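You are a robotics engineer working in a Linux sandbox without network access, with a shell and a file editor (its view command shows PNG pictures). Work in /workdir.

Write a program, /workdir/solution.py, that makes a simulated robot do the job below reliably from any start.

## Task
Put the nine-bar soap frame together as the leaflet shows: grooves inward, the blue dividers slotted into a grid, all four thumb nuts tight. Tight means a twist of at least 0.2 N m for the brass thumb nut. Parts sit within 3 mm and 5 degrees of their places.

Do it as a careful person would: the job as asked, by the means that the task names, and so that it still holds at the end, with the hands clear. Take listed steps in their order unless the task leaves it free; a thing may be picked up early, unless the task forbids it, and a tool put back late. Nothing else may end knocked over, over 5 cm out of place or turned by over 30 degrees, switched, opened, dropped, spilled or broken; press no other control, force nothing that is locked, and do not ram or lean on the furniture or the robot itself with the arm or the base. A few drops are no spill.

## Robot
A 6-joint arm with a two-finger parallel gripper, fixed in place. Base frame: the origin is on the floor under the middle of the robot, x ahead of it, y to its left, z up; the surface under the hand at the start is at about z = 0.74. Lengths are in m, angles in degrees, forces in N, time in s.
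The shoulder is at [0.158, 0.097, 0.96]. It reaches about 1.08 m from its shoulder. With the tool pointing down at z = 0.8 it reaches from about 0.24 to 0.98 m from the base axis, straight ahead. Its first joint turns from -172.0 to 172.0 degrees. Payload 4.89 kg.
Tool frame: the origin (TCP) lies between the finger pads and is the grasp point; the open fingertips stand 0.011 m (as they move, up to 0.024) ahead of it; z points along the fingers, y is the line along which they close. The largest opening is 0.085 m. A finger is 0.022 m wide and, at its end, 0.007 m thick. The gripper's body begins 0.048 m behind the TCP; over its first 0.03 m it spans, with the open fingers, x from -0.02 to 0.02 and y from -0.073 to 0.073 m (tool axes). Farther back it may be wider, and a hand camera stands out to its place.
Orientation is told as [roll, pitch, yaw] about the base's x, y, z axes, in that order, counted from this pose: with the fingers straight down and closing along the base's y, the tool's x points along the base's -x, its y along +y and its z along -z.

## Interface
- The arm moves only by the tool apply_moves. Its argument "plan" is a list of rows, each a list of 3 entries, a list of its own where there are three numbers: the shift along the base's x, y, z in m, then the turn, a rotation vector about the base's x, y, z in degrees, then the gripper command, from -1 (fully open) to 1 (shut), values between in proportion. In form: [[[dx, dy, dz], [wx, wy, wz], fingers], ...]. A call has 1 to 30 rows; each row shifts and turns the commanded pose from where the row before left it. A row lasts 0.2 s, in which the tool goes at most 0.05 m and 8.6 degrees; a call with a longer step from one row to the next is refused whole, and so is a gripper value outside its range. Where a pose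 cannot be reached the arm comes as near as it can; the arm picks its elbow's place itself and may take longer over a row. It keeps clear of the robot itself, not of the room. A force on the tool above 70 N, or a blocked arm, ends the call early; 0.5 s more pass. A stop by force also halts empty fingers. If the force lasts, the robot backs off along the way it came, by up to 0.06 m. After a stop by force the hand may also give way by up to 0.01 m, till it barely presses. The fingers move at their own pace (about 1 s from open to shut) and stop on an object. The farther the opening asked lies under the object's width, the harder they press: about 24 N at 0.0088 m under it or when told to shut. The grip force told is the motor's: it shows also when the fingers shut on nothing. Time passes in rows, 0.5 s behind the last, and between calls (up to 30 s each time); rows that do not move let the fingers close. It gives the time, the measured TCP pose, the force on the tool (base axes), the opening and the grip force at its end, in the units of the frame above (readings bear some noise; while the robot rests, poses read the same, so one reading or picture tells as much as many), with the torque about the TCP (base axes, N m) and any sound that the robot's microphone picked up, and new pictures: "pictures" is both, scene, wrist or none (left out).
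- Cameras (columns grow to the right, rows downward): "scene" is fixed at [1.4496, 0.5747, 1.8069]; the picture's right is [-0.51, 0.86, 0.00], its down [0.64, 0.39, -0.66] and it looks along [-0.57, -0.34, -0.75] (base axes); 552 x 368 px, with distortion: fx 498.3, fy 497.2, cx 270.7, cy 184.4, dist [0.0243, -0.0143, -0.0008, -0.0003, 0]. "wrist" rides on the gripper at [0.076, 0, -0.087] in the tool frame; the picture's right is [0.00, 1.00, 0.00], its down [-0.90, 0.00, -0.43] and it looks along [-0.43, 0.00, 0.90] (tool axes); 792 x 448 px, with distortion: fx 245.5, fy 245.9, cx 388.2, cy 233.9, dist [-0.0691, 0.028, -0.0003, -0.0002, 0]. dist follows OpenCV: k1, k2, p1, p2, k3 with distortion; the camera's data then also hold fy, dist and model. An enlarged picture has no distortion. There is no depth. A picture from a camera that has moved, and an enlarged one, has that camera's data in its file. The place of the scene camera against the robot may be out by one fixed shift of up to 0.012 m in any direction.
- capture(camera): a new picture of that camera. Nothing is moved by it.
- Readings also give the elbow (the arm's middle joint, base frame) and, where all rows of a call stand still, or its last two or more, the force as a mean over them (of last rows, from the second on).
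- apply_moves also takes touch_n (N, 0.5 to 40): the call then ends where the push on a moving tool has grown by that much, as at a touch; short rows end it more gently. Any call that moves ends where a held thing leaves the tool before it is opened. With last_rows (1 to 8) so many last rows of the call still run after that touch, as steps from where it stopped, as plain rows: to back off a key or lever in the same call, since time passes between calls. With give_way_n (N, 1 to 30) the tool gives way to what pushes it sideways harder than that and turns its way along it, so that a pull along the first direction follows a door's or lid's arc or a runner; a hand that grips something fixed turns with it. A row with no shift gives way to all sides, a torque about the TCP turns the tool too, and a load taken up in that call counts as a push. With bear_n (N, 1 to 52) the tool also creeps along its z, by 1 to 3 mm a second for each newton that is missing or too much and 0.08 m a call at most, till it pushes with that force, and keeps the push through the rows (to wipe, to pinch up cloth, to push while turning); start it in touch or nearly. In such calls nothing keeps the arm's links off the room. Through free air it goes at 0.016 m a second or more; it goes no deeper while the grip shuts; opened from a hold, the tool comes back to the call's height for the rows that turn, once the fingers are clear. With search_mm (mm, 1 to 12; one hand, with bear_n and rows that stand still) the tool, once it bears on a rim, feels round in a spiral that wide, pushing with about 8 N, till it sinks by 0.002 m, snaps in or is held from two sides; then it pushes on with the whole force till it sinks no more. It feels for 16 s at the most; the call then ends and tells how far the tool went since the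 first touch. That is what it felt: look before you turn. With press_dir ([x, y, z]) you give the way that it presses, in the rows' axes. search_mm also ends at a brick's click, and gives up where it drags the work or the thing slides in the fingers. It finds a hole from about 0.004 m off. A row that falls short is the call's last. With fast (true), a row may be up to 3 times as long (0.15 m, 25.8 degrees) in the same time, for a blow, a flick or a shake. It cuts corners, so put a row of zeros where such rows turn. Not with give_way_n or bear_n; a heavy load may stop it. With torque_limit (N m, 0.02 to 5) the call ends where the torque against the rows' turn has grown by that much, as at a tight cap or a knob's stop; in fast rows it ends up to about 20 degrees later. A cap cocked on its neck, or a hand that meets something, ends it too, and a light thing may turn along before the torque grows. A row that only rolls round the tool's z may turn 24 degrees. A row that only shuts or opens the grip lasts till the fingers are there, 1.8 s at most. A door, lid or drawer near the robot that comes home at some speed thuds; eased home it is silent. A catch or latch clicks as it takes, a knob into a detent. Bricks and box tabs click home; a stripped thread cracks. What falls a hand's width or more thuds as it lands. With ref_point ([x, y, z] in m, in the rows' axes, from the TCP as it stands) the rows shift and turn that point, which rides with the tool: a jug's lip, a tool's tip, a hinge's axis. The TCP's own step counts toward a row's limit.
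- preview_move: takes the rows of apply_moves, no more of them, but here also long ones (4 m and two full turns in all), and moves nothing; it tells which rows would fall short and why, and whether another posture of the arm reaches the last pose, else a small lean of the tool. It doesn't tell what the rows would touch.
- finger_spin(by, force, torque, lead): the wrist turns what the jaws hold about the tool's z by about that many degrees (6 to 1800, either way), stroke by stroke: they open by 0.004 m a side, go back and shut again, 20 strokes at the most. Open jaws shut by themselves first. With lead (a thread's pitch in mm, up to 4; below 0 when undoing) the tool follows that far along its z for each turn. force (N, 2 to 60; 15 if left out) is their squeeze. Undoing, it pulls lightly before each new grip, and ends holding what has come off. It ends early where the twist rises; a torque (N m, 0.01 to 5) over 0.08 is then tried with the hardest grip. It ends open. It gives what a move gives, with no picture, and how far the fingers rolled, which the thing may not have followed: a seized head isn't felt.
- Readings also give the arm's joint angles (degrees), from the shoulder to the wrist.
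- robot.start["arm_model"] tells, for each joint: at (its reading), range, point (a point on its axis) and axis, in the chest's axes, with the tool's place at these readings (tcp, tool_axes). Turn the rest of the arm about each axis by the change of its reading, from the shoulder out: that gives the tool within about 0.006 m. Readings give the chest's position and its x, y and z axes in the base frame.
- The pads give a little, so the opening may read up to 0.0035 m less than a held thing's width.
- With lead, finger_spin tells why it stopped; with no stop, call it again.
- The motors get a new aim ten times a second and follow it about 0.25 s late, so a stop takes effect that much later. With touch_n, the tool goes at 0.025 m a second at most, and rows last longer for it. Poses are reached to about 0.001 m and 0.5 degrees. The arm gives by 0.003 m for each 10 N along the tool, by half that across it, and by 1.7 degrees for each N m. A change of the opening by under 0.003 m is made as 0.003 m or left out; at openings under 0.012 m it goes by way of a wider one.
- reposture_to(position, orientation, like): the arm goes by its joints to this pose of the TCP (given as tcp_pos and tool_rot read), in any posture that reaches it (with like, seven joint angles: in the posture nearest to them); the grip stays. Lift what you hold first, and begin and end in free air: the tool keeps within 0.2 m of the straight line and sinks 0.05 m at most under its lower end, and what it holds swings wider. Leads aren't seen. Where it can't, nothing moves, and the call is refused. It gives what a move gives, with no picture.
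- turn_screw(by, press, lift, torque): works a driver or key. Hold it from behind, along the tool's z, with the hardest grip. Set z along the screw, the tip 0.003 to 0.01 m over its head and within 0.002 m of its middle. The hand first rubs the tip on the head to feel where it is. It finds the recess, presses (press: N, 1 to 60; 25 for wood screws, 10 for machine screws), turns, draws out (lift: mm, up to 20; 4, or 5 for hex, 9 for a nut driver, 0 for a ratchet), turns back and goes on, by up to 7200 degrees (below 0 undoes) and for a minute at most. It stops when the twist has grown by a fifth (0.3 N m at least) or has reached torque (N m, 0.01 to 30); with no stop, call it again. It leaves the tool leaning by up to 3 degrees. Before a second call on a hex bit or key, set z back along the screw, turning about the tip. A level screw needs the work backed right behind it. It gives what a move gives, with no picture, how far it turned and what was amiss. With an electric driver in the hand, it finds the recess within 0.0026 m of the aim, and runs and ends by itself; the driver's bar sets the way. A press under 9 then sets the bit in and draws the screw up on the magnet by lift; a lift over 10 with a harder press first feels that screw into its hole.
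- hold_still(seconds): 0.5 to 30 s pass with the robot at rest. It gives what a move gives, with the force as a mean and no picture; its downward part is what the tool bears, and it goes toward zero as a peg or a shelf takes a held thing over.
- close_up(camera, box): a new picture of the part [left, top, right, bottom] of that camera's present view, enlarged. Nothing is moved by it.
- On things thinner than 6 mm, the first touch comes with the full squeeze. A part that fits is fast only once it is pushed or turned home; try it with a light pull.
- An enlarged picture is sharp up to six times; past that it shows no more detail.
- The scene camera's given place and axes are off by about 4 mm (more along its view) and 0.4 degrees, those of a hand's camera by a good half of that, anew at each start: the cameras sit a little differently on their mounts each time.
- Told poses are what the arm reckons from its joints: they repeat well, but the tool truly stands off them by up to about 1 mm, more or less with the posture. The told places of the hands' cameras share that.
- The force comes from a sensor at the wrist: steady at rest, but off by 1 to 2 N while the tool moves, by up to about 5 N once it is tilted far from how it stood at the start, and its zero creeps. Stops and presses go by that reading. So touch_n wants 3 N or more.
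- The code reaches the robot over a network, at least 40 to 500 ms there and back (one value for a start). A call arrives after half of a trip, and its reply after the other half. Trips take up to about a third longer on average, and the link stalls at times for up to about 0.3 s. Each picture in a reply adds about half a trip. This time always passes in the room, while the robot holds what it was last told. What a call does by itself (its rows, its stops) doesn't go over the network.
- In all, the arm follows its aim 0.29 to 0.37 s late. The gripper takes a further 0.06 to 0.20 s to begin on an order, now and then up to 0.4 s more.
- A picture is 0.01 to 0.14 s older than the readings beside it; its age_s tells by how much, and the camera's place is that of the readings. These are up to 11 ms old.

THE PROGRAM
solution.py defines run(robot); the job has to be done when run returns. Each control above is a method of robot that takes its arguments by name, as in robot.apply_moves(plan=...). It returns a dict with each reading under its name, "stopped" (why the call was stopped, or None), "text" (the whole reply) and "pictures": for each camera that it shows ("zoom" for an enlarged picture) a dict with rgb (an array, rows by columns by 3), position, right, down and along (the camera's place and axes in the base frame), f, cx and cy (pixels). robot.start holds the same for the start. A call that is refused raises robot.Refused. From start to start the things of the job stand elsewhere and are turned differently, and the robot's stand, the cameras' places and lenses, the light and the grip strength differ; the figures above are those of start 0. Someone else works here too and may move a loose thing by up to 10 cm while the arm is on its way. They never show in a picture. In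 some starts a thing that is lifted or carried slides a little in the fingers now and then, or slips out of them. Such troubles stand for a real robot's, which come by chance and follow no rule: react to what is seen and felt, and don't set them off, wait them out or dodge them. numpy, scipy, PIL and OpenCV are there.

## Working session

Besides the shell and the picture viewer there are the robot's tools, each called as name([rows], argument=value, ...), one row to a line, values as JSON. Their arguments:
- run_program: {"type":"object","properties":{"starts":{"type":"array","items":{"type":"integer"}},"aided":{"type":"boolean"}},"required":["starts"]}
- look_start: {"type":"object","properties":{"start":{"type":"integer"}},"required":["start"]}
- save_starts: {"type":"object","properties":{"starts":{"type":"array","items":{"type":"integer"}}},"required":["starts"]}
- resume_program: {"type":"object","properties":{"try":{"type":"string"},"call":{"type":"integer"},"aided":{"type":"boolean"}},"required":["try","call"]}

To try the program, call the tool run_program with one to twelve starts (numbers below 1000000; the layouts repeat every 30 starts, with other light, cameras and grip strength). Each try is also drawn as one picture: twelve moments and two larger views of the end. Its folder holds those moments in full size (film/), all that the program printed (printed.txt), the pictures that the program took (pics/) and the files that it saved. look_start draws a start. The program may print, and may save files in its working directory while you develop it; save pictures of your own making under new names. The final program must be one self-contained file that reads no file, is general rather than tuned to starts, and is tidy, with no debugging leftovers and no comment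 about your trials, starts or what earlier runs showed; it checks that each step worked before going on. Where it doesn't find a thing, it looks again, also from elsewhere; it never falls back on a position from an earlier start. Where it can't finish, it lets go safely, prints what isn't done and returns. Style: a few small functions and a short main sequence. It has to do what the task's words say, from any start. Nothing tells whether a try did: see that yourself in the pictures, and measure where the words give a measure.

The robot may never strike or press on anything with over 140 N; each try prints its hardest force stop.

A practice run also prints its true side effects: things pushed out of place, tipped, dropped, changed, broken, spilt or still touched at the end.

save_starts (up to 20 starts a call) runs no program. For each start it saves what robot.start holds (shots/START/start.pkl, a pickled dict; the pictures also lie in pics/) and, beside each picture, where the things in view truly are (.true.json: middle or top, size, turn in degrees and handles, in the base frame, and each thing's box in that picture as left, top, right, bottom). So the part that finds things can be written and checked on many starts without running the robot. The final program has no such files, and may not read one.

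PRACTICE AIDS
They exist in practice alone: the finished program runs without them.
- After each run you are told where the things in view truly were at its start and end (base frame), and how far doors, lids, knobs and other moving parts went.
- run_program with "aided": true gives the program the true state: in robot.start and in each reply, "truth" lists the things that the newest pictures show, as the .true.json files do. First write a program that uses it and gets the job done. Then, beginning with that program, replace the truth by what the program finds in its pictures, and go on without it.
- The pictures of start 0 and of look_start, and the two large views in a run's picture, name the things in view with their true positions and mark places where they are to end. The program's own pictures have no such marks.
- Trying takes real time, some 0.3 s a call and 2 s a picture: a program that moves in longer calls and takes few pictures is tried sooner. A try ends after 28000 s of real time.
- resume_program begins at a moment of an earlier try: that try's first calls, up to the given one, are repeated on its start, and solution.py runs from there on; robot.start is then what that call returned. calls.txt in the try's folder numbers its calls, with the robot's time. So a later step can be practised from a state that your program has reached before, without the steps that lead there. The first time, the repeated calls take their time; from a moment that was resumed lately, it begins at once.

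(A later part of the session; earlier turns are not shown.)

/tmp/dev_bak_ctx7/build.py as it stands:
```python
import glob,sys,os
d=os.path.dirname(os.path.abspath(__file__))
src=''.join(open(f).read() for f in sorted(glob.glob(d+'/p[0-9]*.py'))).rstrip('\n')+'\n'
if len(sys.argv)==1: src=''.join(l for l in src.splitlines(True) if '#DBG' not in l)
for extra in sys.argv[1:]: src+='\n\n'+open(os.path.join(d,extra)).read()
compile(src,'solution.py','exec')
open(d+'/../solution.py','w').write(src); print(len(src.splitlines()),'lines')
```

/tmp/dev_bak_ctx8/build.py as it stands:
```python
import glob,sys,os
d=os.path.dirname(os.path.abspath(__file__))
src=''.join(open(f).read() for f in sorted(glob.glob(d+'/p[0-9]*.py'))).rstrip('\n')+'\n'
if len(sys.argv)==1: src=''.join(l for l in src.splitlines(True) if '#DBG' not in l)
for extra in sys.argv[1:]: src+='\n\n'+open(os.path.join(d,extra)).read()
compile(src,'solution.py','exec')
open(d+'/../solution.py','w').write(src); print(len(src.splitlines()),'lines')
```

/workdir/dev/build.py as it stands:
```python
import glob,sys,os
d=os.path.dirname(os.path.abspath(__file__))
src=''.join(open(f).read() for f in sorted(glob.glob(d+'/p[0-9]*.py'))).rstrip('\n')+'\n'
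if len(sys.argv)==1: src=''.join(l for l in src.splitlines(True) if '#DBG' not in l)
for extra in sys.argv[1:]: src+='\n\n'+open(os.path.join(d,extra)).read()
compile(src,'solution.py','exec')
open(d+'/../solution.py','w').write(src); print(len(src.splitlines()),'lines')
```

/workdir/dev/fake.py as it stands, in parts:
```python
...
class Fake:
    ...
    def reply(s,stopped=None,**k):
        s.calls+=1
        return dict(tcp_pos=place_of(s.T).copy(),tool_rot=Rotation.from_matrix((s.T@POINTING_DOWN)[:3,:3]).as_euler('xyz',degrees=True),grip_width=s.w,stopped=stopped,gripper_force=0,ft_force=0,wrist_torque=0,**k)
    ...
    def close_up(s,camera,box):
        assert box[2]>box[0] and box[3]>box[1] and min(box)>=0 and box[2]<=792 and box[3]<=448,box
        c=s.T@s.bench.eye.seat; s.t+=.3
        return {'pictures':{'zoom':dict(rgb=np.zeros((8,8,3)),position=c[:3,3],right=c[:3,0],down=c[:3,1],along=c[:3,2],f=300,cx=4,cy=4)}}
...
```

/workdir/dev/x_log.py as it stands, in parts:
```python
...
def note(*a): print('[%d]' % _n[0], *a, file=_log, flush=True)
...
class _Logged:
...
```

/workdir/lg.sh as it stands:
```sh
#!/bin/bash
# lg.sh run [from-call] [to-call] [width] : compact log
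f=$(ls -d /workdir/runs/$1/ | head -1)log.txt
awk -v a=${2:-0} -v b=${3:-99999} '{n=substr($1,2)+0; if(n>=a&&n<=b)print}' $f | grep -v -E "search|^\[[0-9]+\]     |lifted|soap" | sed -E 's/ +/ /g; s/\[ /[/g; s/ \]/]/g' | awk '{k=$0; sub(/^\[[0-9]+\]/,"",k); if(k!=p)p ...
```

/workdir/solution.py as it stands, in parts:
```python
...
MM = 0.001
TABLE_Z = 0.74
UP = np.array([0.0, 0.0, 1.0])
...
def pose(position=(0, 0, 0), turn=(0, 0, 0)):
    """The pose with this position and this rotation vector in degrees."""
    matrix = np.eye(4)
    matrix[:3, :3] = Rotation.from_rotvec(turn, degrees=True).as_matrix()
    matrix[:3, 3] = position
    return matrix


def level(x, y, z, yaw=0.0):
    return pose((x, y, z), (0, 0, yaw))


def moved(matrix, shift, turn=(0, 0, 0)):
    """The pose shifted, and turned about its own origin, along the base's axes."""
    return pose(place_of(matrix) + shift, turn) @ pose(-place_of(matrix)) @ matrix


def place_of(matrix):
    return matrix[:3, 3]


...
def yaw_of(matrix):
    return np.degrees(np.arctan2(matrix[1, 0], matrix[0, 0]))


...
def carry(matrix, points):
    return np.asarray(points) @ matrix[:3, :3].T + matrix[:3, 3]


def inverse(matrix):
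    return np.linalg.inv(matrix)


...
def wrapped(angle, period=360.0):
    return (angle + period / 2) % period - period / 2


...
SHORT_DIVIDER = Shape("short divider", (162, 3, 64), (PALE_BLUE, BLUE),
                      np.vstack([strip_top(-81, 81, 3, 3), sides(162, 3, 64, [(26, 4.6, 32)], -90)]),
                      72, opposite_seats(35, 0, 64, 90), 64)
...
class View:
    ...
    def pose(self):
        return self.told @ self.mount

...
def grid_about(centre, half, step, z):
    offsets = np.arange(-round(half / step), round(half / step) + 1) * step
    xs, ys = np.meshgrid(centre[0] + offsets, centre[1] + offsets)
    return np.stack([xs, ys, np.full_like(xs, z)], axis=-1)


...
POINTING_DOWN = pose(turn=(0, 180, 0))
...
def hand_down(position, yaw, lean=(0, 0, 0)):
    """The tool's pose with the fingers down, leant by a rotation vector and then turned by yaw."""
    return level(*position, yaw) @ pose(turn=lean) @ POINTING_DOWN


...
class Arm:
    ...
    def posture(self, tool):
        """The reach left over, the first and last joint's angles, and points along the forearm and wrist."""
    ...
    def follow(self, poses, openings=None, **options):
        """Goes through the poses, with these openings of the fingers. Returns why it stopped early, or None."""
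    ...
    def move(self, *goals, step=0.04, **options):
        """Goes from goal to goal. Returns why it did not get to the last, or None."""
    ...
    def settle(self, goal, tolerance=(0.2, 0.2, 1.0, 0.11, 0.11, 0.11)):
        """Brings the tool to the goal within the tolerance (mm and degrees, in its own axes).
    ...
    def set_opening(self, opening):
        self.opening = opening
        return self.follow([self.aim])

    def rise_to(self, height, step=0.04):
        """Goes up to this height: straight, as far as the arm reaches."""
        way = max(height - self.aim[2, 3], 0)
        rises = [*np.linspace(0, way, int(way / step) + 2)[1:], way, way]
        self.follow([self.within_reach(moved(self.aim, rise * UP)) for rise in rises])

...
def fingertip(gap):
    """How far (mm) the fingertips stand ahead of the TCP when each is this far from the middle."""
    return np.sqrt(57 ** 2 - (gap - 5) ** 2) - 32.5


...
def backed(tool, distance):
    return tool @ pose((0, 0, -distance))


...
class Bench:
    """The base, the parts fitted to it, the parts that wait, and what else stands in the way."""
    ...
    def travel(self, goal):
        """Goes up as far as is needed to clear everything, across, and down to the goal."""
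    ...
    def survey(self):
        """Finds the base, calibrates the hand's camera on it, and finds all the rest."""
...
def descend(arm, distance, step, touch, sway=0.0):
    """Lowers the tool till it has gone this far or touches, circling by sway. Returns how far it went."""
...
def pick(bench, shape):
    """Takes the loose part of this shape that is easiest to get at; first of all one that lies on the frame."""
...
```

```bash
cd /workdir; ./lg.sh 027_start5 436 448 220; grep -n -E '^(44[0-8]) ' runs/027_start5/calls.txt | cut -c1-250; head -3 runs/027_start5/calls.txt | cut -c1-200
```

```text
[436] stray long divider 1.87 (array([0.57, -0.23, 0.74]), array([-69.46, -66.53, 68.32]))
[436] found long divider [566.69 -229.99 741.5] [-70.35 -67.59 67.59] 
[438] approach long divider (0, 0, 0) room 9 cost 252 1.0 [534.4 -228.5 741.5] yaw 87.73 [-0.32 0.23 -0.] 0.03 w 64
[443] settle 4 [-0.07 -0.32 0.37 0.1 0.1 0.03]
[445] approach long divider (0, 0, 0) room 9 cost 252 1.0 [534.8 -228.4 741.5] yaw 87.69 [0.38 0.08 -0.] -0.04 w 64
[446] TRUE held long divider strip top [0. 0. -16.] tilt 90 tool [-0.1, 0.0, 87.7] z [0.74, 0.743]
[446] closed 0.064 39.5 [0.7, 0.3, 3.2] [-0.01, 0.19, 0.0]
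[447] STOP stopped in row 9: the held thing left the tool; the commanded pose is now the measured one [0.5658, -0.2295, 0.8217] 0.0429
[447] TRUE new long divider strip [0.577, -0.23, 0.741] -88.0 tilt 90 [0.74, 0.743]
[447] TROUBLE the long divider is no longer in the hand
440:440 1495.8 s apply_moves
441:441 1497.4 s apply_moves
442:442 1499.0 s apply_moves
443:443 1500.6 s apply_moves
444:444 1504.2 s apply_moves
445:445 1504.3 s close_up
446:446 1506.7 s apply_moves
447:447 1509.1 s apply_moves
448:448 1512.5 s apply_moves
1 1.6 s apply_moves
2 1.7 s capture
3 7.4 s apply_moves
```

```bash
cd /workdir; cat dev/p4_arm.py; cat dev/x_log.py
```

```text
# ---------------------------------------------------------------- the arm

POINTING_DOWN = pose(turn=(0, 180, 0))
UPPER_ARM, FOREARM, WRIST_ASIDE, WRIST_AHEAD, HAND_LENGTH = 0.425, 0.392, 0.134, 0.1, 0.242
LINK_RADIUS, ROLL_RANGE = 0.042, 169
NUT_Z, CLEAR_Z, LOW_LOOK_Z, OVER_LEAFLET_Z = 0.765, 0.845, 0.9, 1.08
FELL_SHORT = "it fell short"


def hand_down(position, yaw, lean=(0, 0, 0)):
    """The tool's pose with the fingers down, leant by a rotation vector and then turned by yaw."""
    return level(*position, yaw) @ pose(turn=lean) @ POINTING_DOWN


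def yaw_and_lean(tool):
    lean = unit(np.cross(-UP, tool[:3, 2])) * tilt_of(tool)
    yaw = yaw_of(pose(turn=-lean) @ tool @ POINTING_DOWN)
    return yaw, carry(level(0, 0, 0, -yaw), lean)


@dataclass
class Posture:
    """How the arm stands for a pose of the tool."""
    slack: float
    swing: float
    roll: float
    links: np.ndarray

    def is_possible(self):
        return 5 * MM < self.slack < 0.62 and abs(self.swing) < 165 and abs(self.roll) < ROLL_RANGE


class Arm:
    """Moves the robot and keeps its last readings."""

    def __init__(self, robot):
        self.robot, self.reply = robot, robot.start
        self.shoulder = np.add(robot.start["chest position"], robot.start["arm_model"]["point"][0])
        self.aim, self.opening = self.tool, 0.03

    @property
    def tool(self):
        turn = Rotation.from_euler("xyz", self.reply["tool_rot"], degrees=True).as_rotvec(degrees=True)
        return pose(self.reply["tcp_pos"], turn) @ POINTING_DOWN

    @property
    def width(self):
        return self.reply["grip_width"]

    def posture(self, tool):
        """The reach left over, the first and last joint's angles, and points along the forearm and wrist."""
        ahead, fingers = tool[:3, 2], tool[:3, 1]
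        centre = place_of(tool) - HAND_LENGTH * ahead
        x, y, _ = centre - self.shoulder
        swing = np.arctan2(y, x) - np.arcsin(min(WRIST_ASIDE / np.hypot(x, y), 1))
        aside = np.array([-np.sin(swing), np.cos(swing), 0])
        outward = unit(np.cross(ahead, aside))
        knee = centre - WRIST_AHEAD * outward
        hinge = knee - WRIST_ASIDE * aside
        span = np.linalg.norm(hinge - self.shoulder)
        line = (hinge - self.shoulder) / span
        foot = (span ** 2 + UPPER_ARM ** 2 - FOREARM ** 2) / (2 * span)
        elbow = self.shoulder + foot * line + np.sqrt(max(UPPER_ARM ** 2 - foot ** 2, 0)) * np.cross(line, aside)
        roll = np.arctan2(fingers @ outward, fingers @ np.cross(outward, ahead))
        links = through([elbow, hinge, knee - 0.15 * aside, knee, centre, centre + 0.14 * ahead], 0.02)
        return Posture(UPPER_ARM + FOREARM - span, np.degrees(swing), np.degrees(roll), links)

    def drawn_in(self, tool, slack=10 * MM):
        """The pose, drawn toward the shoulder till the arm has this much reach left over."""
        while self.posture(tool).slack < slack:
            tool = moved(tool, 2 * MM * unit((self.shoulder - place_of(tool)) * (1, 1, 0)))
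        return tool

    def within_reach(self, tool):
        """The pose, drawn in and turned as far as the arm needs."""
        tool = self.drawn_in(tool)
        roll = self.posture(tool).roll
        return tool @ pose(turn=(0, 0, np.clip(roll, -ROLL_RANGE, ROLL_RANGE) - roll))

    def path(self, start, goal, step=0.04):
        """Poses along a line, as straight as the arm reaches; the hand turns the way that its last joint allows."""
        ends = []
        for tool in (start, goal):
            (yaw, lean), posture = yaw_and_lean(tool), self.posture(tool)
            free_yaw = posture.swing - posture.roll
            ends.append(np.array([*place_of(tool), free_yaw + wrapped(yaw - free_yaw), *lean]))
        change = ends[1] - ends[0]
        count = max(np.linalg.norm(change[:3]) / step, (abs(change[3]) + np.linalg.norm(change[4:])) / 8)
        between = [hand_down(v[:3], v[3], v[4:]) for v in np.linspace(*ends, int(count) + 2)[1:-1]]
        return [*(self.drawn_in(tool, 2 * MM) for tool in between), goal]

    def follow(self, poses, openings=None, **options):
        """Goes through the poses, with these openings of the fingers. Returns why it stopped early, or None."""
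        rows = []
        for goal, self.opening in zip(poses, openings or len(poses) * [self.opening]):
            shift, turn = place_of(goal) - place_of(self.aim), turn_of(goal @ inverse(self.aim))
            count = int(max(np.linalg.norm(shift) / 0.049, np.linalg.norm(turn) / 8.5)) + 1
            shift, turn = np.round(shift / count, 4), np.round(turn / count, 2)
            rows += count * [[shift.tolist(), turn.tolist(), float(np.clip(1 - self.opening / 0.0425, -1, 1))]]
            self.aim = moved(self.aim, count * shift, count * turn)
        for first in range(0, len(rows), 30):
            self.reply = self.robot.apply_moves(plan=rows[first:first + 30], **options)
            if self.reply["stopped"]:
                self.aim = self.tool
                return self.reply["stopped"]
        return None

    def move(self, *goals, step=0.04, **options):
        """Goes from goal to goal. Returns why it did not get to the last, or None."""
        poses = [self.aim]
        for goal in goals:
            poses += self.path(poses[-1], goal, step)
        stopped = self.follow(poses[1:] + 2 * poses[-1:], **options)
        off = change_of(inverse(self.aim) @ self.tool)
        if np.linalg.norm(off[:3]) > 4 or np.linalg.norm(off[3:]) > 2:
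            self.aim, stopped = self.tool, stopped or FELL_SHORT
            note('SHORT', off)  #DBG
        return stopped

    def settle(self, goal, tolerance=(0.2, 0.2, 1.0, 0.11, 0.11, 0.11)):
        """Brings the tool to the goal within the tolerance (mm and degrees, in its own axes).

        The motors make no step under 1 mm or half a degree, and so each move ends a little off, by
        chance. An axis that is off is stepped away and back till it lands well; the others stay put.
        """
        self.move(goal)
        for attempt in range(24):
            off = change_of(inverse(goal) @ self.tool)
            wrong = np.abs(off) > np.multiply(tolerance, 1 + attempt / 24)
            if not wrong.any():
                break
            aim = self.aim @ nudge(-0.3 * off * wrong)
            away = aim @ nudge(np.multiply(wrong, (2, 2, -2, 1.1, 1.1, 1.1)) * (1 + attempt * 0.13 % 0.5))
            self.follow([moved(away, 4 * MM * wrong[4] * UP), aim, aim, aim])
        note('settle', attempt, off)  #DBG

    def set_opening(self, opening):
        self.opening = opening
        return self.follow([self.aim])

    def rise_to(self, height, step=0.04):
        """Goes up to this height: straight, as far as the arm reaches."""
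        way = max(height - self.aim[2, 3], 0)
        rises = [*np.linspace(0, way, int(way / step) + 2)[1:], way, way]
        self.follow([self.within_reach(moved(self.aim, rise * UP)) for rise in rises])

    def press(self, force, **options):
        """Pushes along the fingers with this force. Returns how far the tool sank."""
        start = self.tool[2, 3]
        first = self.tool  #DBG
        self.follow(20 * [self.aim], bear_n=force, **options)
        self.aim = self.tool
        note('press', change_of(inverse(first) @ self.tool), self.reply['ft_force'], self.reply['stopped'], self.reply['text'].split('chest axes')[-1][55:])  #DBG
        return start - self.tool[2, 3]

    def spin(self, degrees, torque):
        """Screws on what stands between the fingers. Returns the twist at which it stopped, in N m, or 0."""
        self.reply = self.robot.finger_spin(by=degrees, force=50, torque=torque, lead=PITCH)
        self.aim, self.opening = self.tool, self.width
        note('spin', self.reply['fingers rolled'], self.reply['strokes'], self.reply['stopped'], self.reply['tcp_pos'], self.reply['tool_rot'], self.width)  #DBG
        why = self.reply["stopped"] or ""
        slipped_at = re.search(r"([\d.]+) N m", why)
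        return torque if "torque asked" in why else float(slipped_at[1]) if slipped_at else 0.0


import time as _time
np.set_printoptions(precision=2, suppress=True, linewidth=200, legacy='1.25')
_log = open('log.txt', 'w'); _calls = open('replies.txt', 'w'); _n = [0]
def note(*a): print('[%d]' % _n[0], *a, file=_log, flush=True)
def show(T): return '%s yaw %.2f' % (np.round(place_of(T) * 1000, 1), yaw_of(T))
class _Logged:
    def __init__(self, robot):
        self._r = robot; self.start = robot.start; self.Refused = robot.Refused; self._last = robot.start; self._known = []; self._truth(robot.start, True)
    def _truth(self, r, quiet=False):
        th = r.get('truth')
        if not th: return
        th = th if isinstance(th, list) else th['things']; l = self._last
        R = Rotation.from_euler('xyz', l['tool_rot'], degrees=True).as_matrix() @ np.diag([-1, 1, -1])
        for t in th:
            c = np.array(t['centre']); rel = (c - l['tcp_pos']) @ R * 1000
            if l['gripper_force'] > 5 and l['grip_width'] > .001 and np.linalg.norm(rel) < 70 and abs(rel[1]) < 4 and 'base' not in t['name']:
                note('  TRUE held', t['name'], 'top', np.round(rel - (0, 0, t['size'][2] * 500), 0), 'tilt', t['tilt'], 'tool', l['tool_rot'], 'z', t['foot_top_z'])
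            elif not any(k[0] == t['name'] and np.linalg.norm(k[1] - c) < .003 for k in self._known):
                self._known.append((t['name'], c))
                if not quiet: note('  TRUE new', t['name'], t['centre'], t['yaw'], 'tilt', t['tilt'], t['foot_top_z'])
    def __getattr__(self, name):
        def call(**k):
            r = getattr(self._r, name)(**k); _n[0] += 1
            print('[%d]' % _n[0], name, {a: b for a, b in k.items() if a != 'plan'}, len(k.get('plan', ())), 'cpu %.0f' % _time.process_time(), r['text'].replace('\n', ' | '), file=_calls, flush=True)
            if 'tcp_pos' in r: self._last = r
            if r.get('stopped') and 'as much as was asked' not in r['stopped'] and name != 'finger_spin': note('STOP', r['stopped'][:160], r.get('tcp_pos'), r.get('grip_width'))
            if 'sound' in r['text'].lower() or 'thud' in r['text']: note('SOUND', [x for x in r['text'].split('\n') if 'sound' in x.lower() or 'thud' in x])
            self._truth(r)
            return r
        return call
_run = run
def run(robot): _run(_Logged(robot))
```

```bash
cd /workdir; cp -r dev /tmp/dev_bak_ctx9; python3 carries.py 027 2>&1 | tail -30; grep -E 'YAW|ZERO|STEP|OPEN|spin' runs/027_start4/log.txt | cut -c1-200; cat dev/p2_shapes.py
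```

```text
start0 lw lw lw ew(+4@8s) ew lds lds ? lds(+3@2s) sds sds(-3@128s OUT@307s OUT@857s) ? sds sds(OUT@21s) sds ? ?
start4 lw btn(+3@-154s)
start5 lw(OUT@4s) lw lw lw lw lw lw ew ew ew(+22@2s) ew lds(OUT@5s) lds(OUT@498s) ? lds(OUT@2s LOST@2s) lds(OUT@1s LOST@1s) ?
start6 lw lw ew ew lds lds lds sds sds sds ?
start7 lw lw btn btn btn btn btn btn
start12 lw lw lw ew ew lds lds
start13 lw lw ew ew(+26@2s) ew lds(OUT@2s LOST@2s) lds lds(+25@2s) lds sds sds sds(+7@34s)
start14 lw lw lw ew ew lds ?(OUT@110s) ?(OUT@234s) ? ? ?
start19 lw lw ew ew lds ? lds sds sds ?(OUT@199s) ? sds(OUT@23s OUT@116s) ? ?
start20 lw lw(OUT@1s LOST@1s) lw(+6@8s) btn btn btn btn btn btn
start21 lw lw ew ew lds ? lds ? lds sds sds sds ?
start28 lw btn btn btn btn btn btn
[64] YAW [158.0]
[65] spin 950.0 6 None [0.6586, -0.04, 0.8379] [0.5, -0.4, -171.5] 0.0385
[68] YAW [-72.0]
[69] spin 950.0 6 None [0.6581, -0.0404, 0.8341] [-0.6, -0.3, -171.1] 0.0385
[72] YAW [57.0]
[73] spin 249.0 4 the twist at the wrist rose to the torque asked for [0.6586, -0.0402, 0.8345] [0.2, 0.2, -23.8] 0.0387
[74] YAW [155.0]
[76] ZERO [-0.02, 0.09, 0.0] 37.8
[78] STEP 0 -25.6 0.06 [153.0]
[80] STEP 1 -27.5 0.05 [151.0]
[82] STEP 2 -29.4 0.07 [149.0]
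[84] STEP 3 -31.3 0.07 [147.0]
[86] STEP 4 -33.3 0.03 [146.0]
[88] STEP 5 -35.4 0.16 [144.0]
[90] STEP 6 -37.3 0.07 [142.0]
[92] STEP 7 -39.2 0.12 [140.0]
[94] STEP 8 -41.2 0.14 [138.0]
[96] STEP 9 -43.1 0.18 [137.0]
[98] STEP 10 -45.3 0.11 [136.0]
[100] STEP 11 -47.1 0.21 [135.0]
[102] STEP 12 -49.4 0.18 [135.0]
[104] STEP 13 -51.4 0.05 [135.0]
[106] STEP 14 -53.4 0.07 [134.0]
[108] STEP 15 -55.4 0.05 [134.0]
[111] OPEN [0.02, -0.11, 0.0] [134.0]
# ---------------------------------------------------------------- the parts of the kit (mm)

STUDS = [(x, y) for x in (-131, 131) for y in (-88, 88)]
STUD_HEIGHT, THREAD, PITCH = 62, 6.5, 1.0
TIGHT, TIGHT_ENOUGH = 0.35, 0.21  # N m: the twist aimed at, and the least that will do
TURNED_UP = 0.45  # A face that looks upward by this much is lit well enough to stand out.
BRIGHT, DARK = (0.33, 0.34, 0.33), (-0.33, -0.34, -0.33)
PALE_BLUE, BLUE, BRASS, PINK = (-0.25, 0.25, 1.0), (-1.0, 0.0, 1.0), (0.8, 0.5, -1.0), (1.0, -2.0, 1.0)


def edge(a, b, rounding=0.0, face=UP):
    """Sample rows [point, direction, outward, face normal, rounding] of the edge from a to b.

    The face lies to the left of the edge, seen along its normal from outside.
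    """
    a, b = np.array(a, float), np.array(b, float)
    count = max(4, int(np.linalg.norm(b - a) / 3))
    along = unit(b - a)
    points = a + np.linspace(0, 1, count + 2)[1:-1, None] * (b - a)
    rest = np.concatenate([along, np.cross(along, face), face, [rounding * MM]])
    return np.hstack([points * MM, np.tile(rest, (count, 1))])


def outline(corners, rounding=0.0):
    """The edges of a top face with these corners, given anticlockwise."""
    return np.vstack([edge((*a, 0), (*b, 0), rounding) for a, b in zip(corners, corners[1:] + corners[:1])])


def circle(centre, radius, count, rounding=0.0, hole=False, face=UP):
    spokes = compass(count)
    outward = -spokes if hole else spokes
    return np.hstack([(centre + radius * spokes) * MM, np.cross(face, outward), outward,
                      np.tile([*face, rounding * MM], (count, 1))])


def strip_top(left, right, left_rounding, right_rounding):
    """The edges of a stretch of a divider's top between two chamfered ends."""
    return np.vstack([edge((left + 2, -1.5, 0), (right - 2, -1.5, 0), 0.2),
                      edge((right - 2, 1.5, 0), (left + 2, 1.5, 0), 0.2),
                      edge((right, -1.5, 0), (right, 1.5, 0), right_rounding),
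                      edge((left, 1.5, 0), (left, -1.5, 0), left_rounding)])


def rectangle(left, right, width):
    return [(left, -width / 2), (right, -width / 2), (right, width / 2), (left, width / 2)]


def grooved(length, width, grooves):
    """The corners of a wall's top, with grooves (middle, width, depth) in its +y side."""
    corners = rectangle(-length / 2, length / 2, width)
    for middle, wide, deep in sorted(grooves + [(-m, w, d) for m, w, d in grooves], reverse=True):
        corners[-1:-1] = [(middle + wide / 2, width / 2), (middle + wide / 2, width / 2 - deep),
                          (middle - wide / 2, width / 2 - deep), (middle - wide / 2, width / 2)]
    return corners


def edges_at(face, edges):
    """The edge samples of a top face, moved to a face with this pose."""
    return np.hstack([carry(face, edges[:, :3]), *(edges[:, k:k + 3] @ face[:3, :3].T for k in (3, 6, 9)), edges[:, 12:]])


def sides(length, width, height, slots=(), turn=90):
    """The edges of both broad faces. Slots are cut from the top, or with a turn of -90 from the bottom."""
    face = pose((0, 0, -height * MM / 2), (turn, 0, 0)) @ pose((0, 0, width * MM / 2))
    edges = outline(grooved(length, height, list(slots)), 0.3)
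    return np.vstack([edges_at(level(0, 0, 0, yaw) @ face, edges) for yaw in (0, 180)])


def nut_face(boss):
    """The rim and the bore of a thumb nut, from a side on which its middle stands out by this much."""
    return np.vstack([circle((0, 0, -boss), 12.7, 48, 1.4), circle((0, 0, 0), 3.3, 24, hole=True)])


@dataclass(eq=False)
class Shape:
    """A kind of part.

    Each of its colours weighs the channels so that it may be brighter than what borders it. rest is the
    height of its top as it waits on the table, and entry how far it goes down from first meeting the frame.
    """
    name: str
    size: tuple
    colours: tuple
    edges: np.ndarray
    rest: float
    seats: list = ()
    entry: float = 0.0


def opposite_seats(x, y, z, yaw):
    return [level(0, 0, 0, side) @ level(x * MM, y * MM, z * MM, yaw) for side in (0, 180)]


BASE = Shape("frame base", (290, 200, 16), (DARK,),
             np.vstack([outline(rectangle(-145, 145, 200), 1.0),
                        *(circle((x, y, STUD_HEIGHT), 2.0, 16, hole=True) for x, y in STUDS)]), 16)
LONG_WALL = Shape("long wall", (290, 20, 50), (BRIGHT,),
                  np.vstack([outline(grooved(290, 20, [(112.5, 16.5, 5), (35, 4.6, 4)]), 0.4),
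                             *(circle((x, 0, 0), 3.75, 16, hole=True) for x in (-131, 131)), sides(290, 20, 50)]),
                  50, opposite_seats(0, -88, 50, 0), 62)
END_WALL = Shape("end wall", (164, 15, 50), (BRIGHT,),
                 np.vstack([outline(grooved(164, 15, [(26, 4.6, 4)]), 0.4), sides(164, 15, 50)]),
                 50, opposite_seats(112.5, 0, 50, 90), 50)
LONG_DIVIDER = Shape("long divider", (216, 3, 64), (PALE_BLUE, BLUE),
                     np.vstack([strip_top(-108, -37.3, 3, 2.2), strip_top(-32.7, 32.7, 2.2, 2.2),
                                strip_top(37.3, 108, 2.2, 3), sides(216, 3, 64, [(35, 4.6, 32)])]),
                     72, opposite_seats(0, -26, 64, 0), 50)
SHORT_DIVIDER = Shape("short divider", (162, 3, 64), (PALE_BLUE, BLUE),
                      np.vstack([strip_top(-81, 81, 3, 3), sides(162, 3, 64, [(26, 4.6, 32)], -90)]),
                      72, opposite_seats(35, 0, 64, 90), 64)
NUT = Shape("thumb nut", (26, 26, 16), (BRASS, BRIGHT),
            np.vstack([nut_face(0), edges_at(pose((0, 0, -16 * MM), (0, 180, 0)), nut_face(6))]),
            16, [level(x * MM, y * MM, 66 * MM) for x, y in STUDS], 12)
LEAFLET_FOOT = Shape("leaflet's foot", (420, 2, 2), (BRIGHT,), edge((-210, 0, 0), (210, 0, 0)), 0)
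LEAFLET = Shape("leaflet", (500, 297, 2), (), None, 0)
HOLDER = Shape("divider holder", (140, 132, 24), (), None, 24)
LEAFLET_SLOPE, SOAP_HEIGHT = 63, 60

WALLS, DIVIDERS = (LONG_WALL, END_WALL), (LONG_DIVIDER, SHORT_DIVIDER)
KIT = (*WALLS, *DIVIDERS, NUT)


@dataclass(eq=False)
class Part:
    """A thing of the kit.

    While it is held, grip is its pose in the tool's frame, width what it measures between the fingers, and home
    the pose it was taken from; square tells whether it stood level in them. Once fitted, seat is its pose on the base.
    """
    shape: Shape
    pose: np.ndarray
    grip: np.ndarray = None
    width: float = 0.0
    home: np.ndarray = None
    square: bool = False
    seat: np.ndarray = None
    tight: bool = False

    def box(self):
        length, width, height = self.shape.size
        return block(self.pose, (-length / 2, length / 2), (-width / 2, width / 2), (-height, 0))

    def middle(self):
        return place_of(self.box().pose)

    def shows_a_face(self):
        return (self.shape.edges[:, 9:12] @ self.pose[2, :3]).max() > (0.99 if self.shape is NUT else TURNED_UP)

    def flipped(self, turn):
        """The part as it would be, turned about its middle."""
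        middle = pose((0, 0, -self.shape.size[2] * MM / 2))
        return Part(self.shape, self.pose @ middle @ pose(turn=turn) @ inverse(middle))

    def corners(self, margin, heights=(0,)):
        """The corners of its top face, widened by the margin, at these heights over it (mm)."""
        xs, ys = ((-size / 2 - margin, size / 2 + margin) for size in self.shape.size[:2])
        return carry(self.pose, np.array(list(product(xs, ys, heights))) * MM)
```

```bash
cd /workdir/dev; cat > x_flat.py <<'EOF'
def _truths(arm):
    r = arm.robot.close_up(camera='wrist', box=[0, 0, 792, 448]); th = r['truth']
    return th if isinstance(th, list) else th['things']
def _flat(arm, name):
    return [t for t in _truths(arm) if name in t['name'] and t['tilt'] > 45]
def run(robot):
    bench = Bench(_Logged(robot)); arm = bench.arm; bench.survey()
    obstacles = bench.obstacles()
    spots = [p for p in grid_about(place_of(bench.base.pose), .36, .02, TABLE_Z).reshape(-1, 3) if .42 < np.linalg.norm(p[:2]) < .75]
    spots = [p for p in spots if np.linalg.norm(p - place_of(bench.base.pose)) < .36]
    # work on the base's top: flat, free, and sure to be there
    spot = place_of(bench.base.pose); floor = spot[2]; yaw = arm.posture(hand_down(spot, 0)).swing; yaw += wrapped(yaw_of(bench.base.pose) - yaw, 180)
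    for opening in (.085, .076, .069, .064, .04, 0):
        arm.opening = opening; bench.travel(hand_down(spot + .04 * UP, yaw)); descend(arm, .04, 1 * MM, 3); arm.follow(4 * [arm.aim])
        note('TOUCH', opening, arm.width, 'tcp over floor %.1f model %.1f' % ((arm.tool[2, 3] - floor) / MM, fingertip(opening / MM / 2)), arm.reply['ft_force'])
        arm.move(moved(arm.aim, .02 * UP))
    pick(bench, SHORT_DIVIDER); part = bench.held
    place = level(*spot, yaw) @ pose(turn=(40, 0, 0)) @ pose((0, 0, .064))
    bench.travel(moved(place, .02 * UP) @ inverse(part.grip)); descend(arm, .03, 1 * MM, 3)
    arm.set_opening(.03); arm.move(backed(arm.aim, .06), step=.01); bench.held = None
    def trial(label, opening, touch, shut, rake=0, along=0, rise=0, options={}):
        arm.opening = opening; arm.move(hand_down(spot + .12 * UP, yaw))
        t = _flat(arm, 'short div')[0]; c = np.array(t['centre']); y = yaw + wrapped(t['yaw'] - yaw, 180)
        c = c + carry(level(0, 0, 0, y), (along * MM, 0, 0))
        tool = level(*c[:2], floor, y) @ pose((0, 0, 11 * MM * abs(np.sin(np.radians(rake)))), (0, rake, 0)) @ POINTING_DOWN
        tool = backed(tool, fingertip(opening / MM / 2) * MM)
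        arm.settle(moved(tool, .008 * UP), (1, .5, 1, .2, .3, .3))
        if touch: descend(arm, .014, .5 * MM, touch)
        else: arm.move(moved(tool, 3 * MM * UP), step=.002)
        if rise: arm.move(moved(arm.aim, rise * MM * UP))
        f0 = arm.reply['ft_force']; z0 = (arm.tool[2, 3] - tool[2, 3]) / MM
        arm.opening = shut; arm.follow([arm.aim] * (8 if options else 1), **options)
        note('TRIAL', label, 'z0 %.1f' % z0, f0, 'closed', arm.width, arm.reply['gripper_force'], arm.reply['ft_force'], 'z %.1f' % ((arm.tool[2, 3] - tool[2, 3]) / MM), arm.reply['stopped'])
        if arm.width > .06:
            arm.move(moved(arm.aim, .012 * UP), step=.004)
            for k in range(6):
                tt = _flat(arm, 'short div')
                note('   held', k, arm.width, arm.reply['gripper_force'], round(arm.tool[2, 3], 4), tt and tt[0]['foot_top_z'], tt and tt[0]['tilt'], arm.reply['time_s'])
                if arm.width < .06 or tt and tt[0]['foot_top_z'][0] < floor + .002: break
                arm.follow(10 * [arm.aim])
            arm.move(moved(arm.aim, -.008 * UP), step=.004)
        arm.set_opening(.08); arm.move(moved(arm.aim, .03 * UP))
    for k in range(2):
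        trial('plain76', .076, 0, 0)
        trial('touch69', .069, 3, 0)
        trial('touch69-62', .069, 3, .061)
        trial('touch76', .076, 3, 0)
        trial('hard69', .069, 10, 0)
        trial('rake69', .069, 3, 0, rake=20)
    arm.rise_to(1.0)
EOF
python3 build.py x_log.py x_flat.py; cd ..; python3 -c "import ast;ast.parse(open('solution.py').read())"
```

```text
1950 lines
```

run_program(starts=[6,21], aided=true)

```text
start 6: the program ran to its end; ended at 502 s after 186 calls; force stops 0; side effects: none; picture: runs/028_start6/film.png
truly, at the start (base frame, m): frame base middle [0.795, 0.003, 0.779], turned -175.0 degrees; long wall middle [1.002, -0.016, 0.765], turned 92.0 degrees; end wall middle [0.839, -0.181, 0.765], turned -21.0 degrees; long divider strip middle [0.58, -0.007, 0.78], turned -81.0 degrees; short divider strip middle [0.514, -0.018, 0.78], turned -81.0 degrees; long wall middle [1.054, 0.029, 0.765], turned 87.0 degrees; end wall middle [0.649, -0.18, 0.765], turned -158.0 degrees; long divider strip middle [0.546, -0.013, 0.78], turned -81.0 degrees; short divider strip middle [0.48, -0.024, 0.78], turned -81.0 degrees; brass thumb nut middle [0.831, 0.178, 0.748], turned 92.0 degrees; brass thumb nut middle [0.895, 0.17, 0.748], turned 93.0 degrees; brass thumb nut middle [0.568, 0.151, 0.748], turned -60.0 degrees; brass thumb nut middle [0.639, 0.153, 0.748], turned 118.0 degrees
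truly, at the end (base frame, m): frame base middle [0.795, 0.003, 0.779], turned -175.0 degrees; long wall middle [1.002, -0.016, 0.765], turned 92.0 degrees; end wall middle [0.839, -0.181, 0.765], turned -21.0 degrees; long divider strip middle [0.583, -0.006, 0.78], turned -80.0 degrees; short divider strip middle [0.515, -0.018, 0.78], turned -80.0 degrees; long wall middle [1.054, 0.029, 0.765], turned 87.0 degrees; end wall middle [0.649, -0.18, 0.765], turned -158.0 degrees; long divider strip middle [0.549, -0.012, 0.78], turned -80.0 degrees; short divider strip middle [0.798, 0.038, 0.757], turned -178.0 degrees; brass thumb nut middle [0.831, 0.178, 0.748], turned 92.0 degrees; brass thumb nut middle [0.895, 0.17, 0.748], turned 93.0 degrees; brass thumb nut middle [0.568, 0.151, 0.748], turned -60.0 degrees; brass thumb nut middle [0.639, 0.153, 0.748], turned 118.0 degrees; divider holder middle [0.532, -0.015, 0.752], turned -170.0 degrees; leaflet middle [0.788, -0.346, 0.873], turned -179.0 degrees

start 21: the program ran to its end; ended at 412 s after 180 calls; force stops 0; side effects: none; picture: runs/028_start21/film.png
truly, at the start (base frame, m): frame base middle [0.417, -0.572, 0.779], turned -144.0 degrees; long wall middle [0.553, -0.403, 0.765], turned 137.0 degrees; end wall middle [0.622, -0.653, 0.765], turned 41.0 degrees; long divider strip middle [0.249, -0.716, 0.78], turned -49.0 degrees; short divider strip middle [0.199, -0.76, 0.78], turned -49.0 degrees; long wall middle [0.612, -0.355, 0.765], turned 137.0 degrees; end wall middle [0.4, -0.821, 0.765], turned -125.0 degrees; long divider strip middle [0.224, -0.739, 0.78], turned -49.0 degrees; short divider strip middle [0.173, -0.782, 0.78], turned -49.0 degrees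; brass thumb nut middle [0.581, -0.221, 0.748], turned -119.0 degrees; brass thumb nut middle [0.361, -0.405, 0.748], turned -157.0 degrees; brass thumb nut middle [0.325, -0.443, 0.748], turned -23.0 degrees; brass thumb nut middle [0.238, -0.534, 0.748], turned 117.0 degrees; rose clay soap bar middle [0.628, -0.164, 0.77], turned -134.0 degrees; rose clay soap bar middle [0.673, -0.204, 0.77], turned -137.0 degrees; rose clay soap bar middle [0.718, -0.243, 0.77], turned -136.0 degrees
truly, at the end (base frame, m): frame base middle [0.417, -0.572, 0.779], turned -144.0 degrees; long wall middle [0.553, -0.403, 0.765], turned 137.0 degrees; end wall middle [0.622, -0.653, 0.765], turned 41.0 degrees; long divider strip middle [0.251, -0.714, 0.78], turned -48.0 degrees; short divider strip middle [0.2, -0.759, 0.78], turned -48.0 degrees; long wall middle [0.612, -0.355, 0.765], turned 137.0 degrees; end wall middle [0.4, -0.821, 0.765], turned -125.0 degrees; long divider strip middle [0.226, -0.736, 0.78], turned -48.0 degrees; short divider strip middle [0.454, -0.619, 0.757], turned 40.0 degrees; brass thumb nut middle [0.581, -0.221, 0.748], turned -119.0 degrees; brass thumb nut middle [0.361, -0.405, 0.748], turned -157.0 degrees; brass thumb nut middle [0.325, -0.443, 0.748], turned -23.0 degrees; brass thumb nut middle [0.238, -0.534, 0.748], turned 117.0 degrees; leaflet middle [0.702, -0.788, 0.873], turned -132.0 degrees; divider holder middle [0.213, -0.748, 0.752], turned -138.0 degrees
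```

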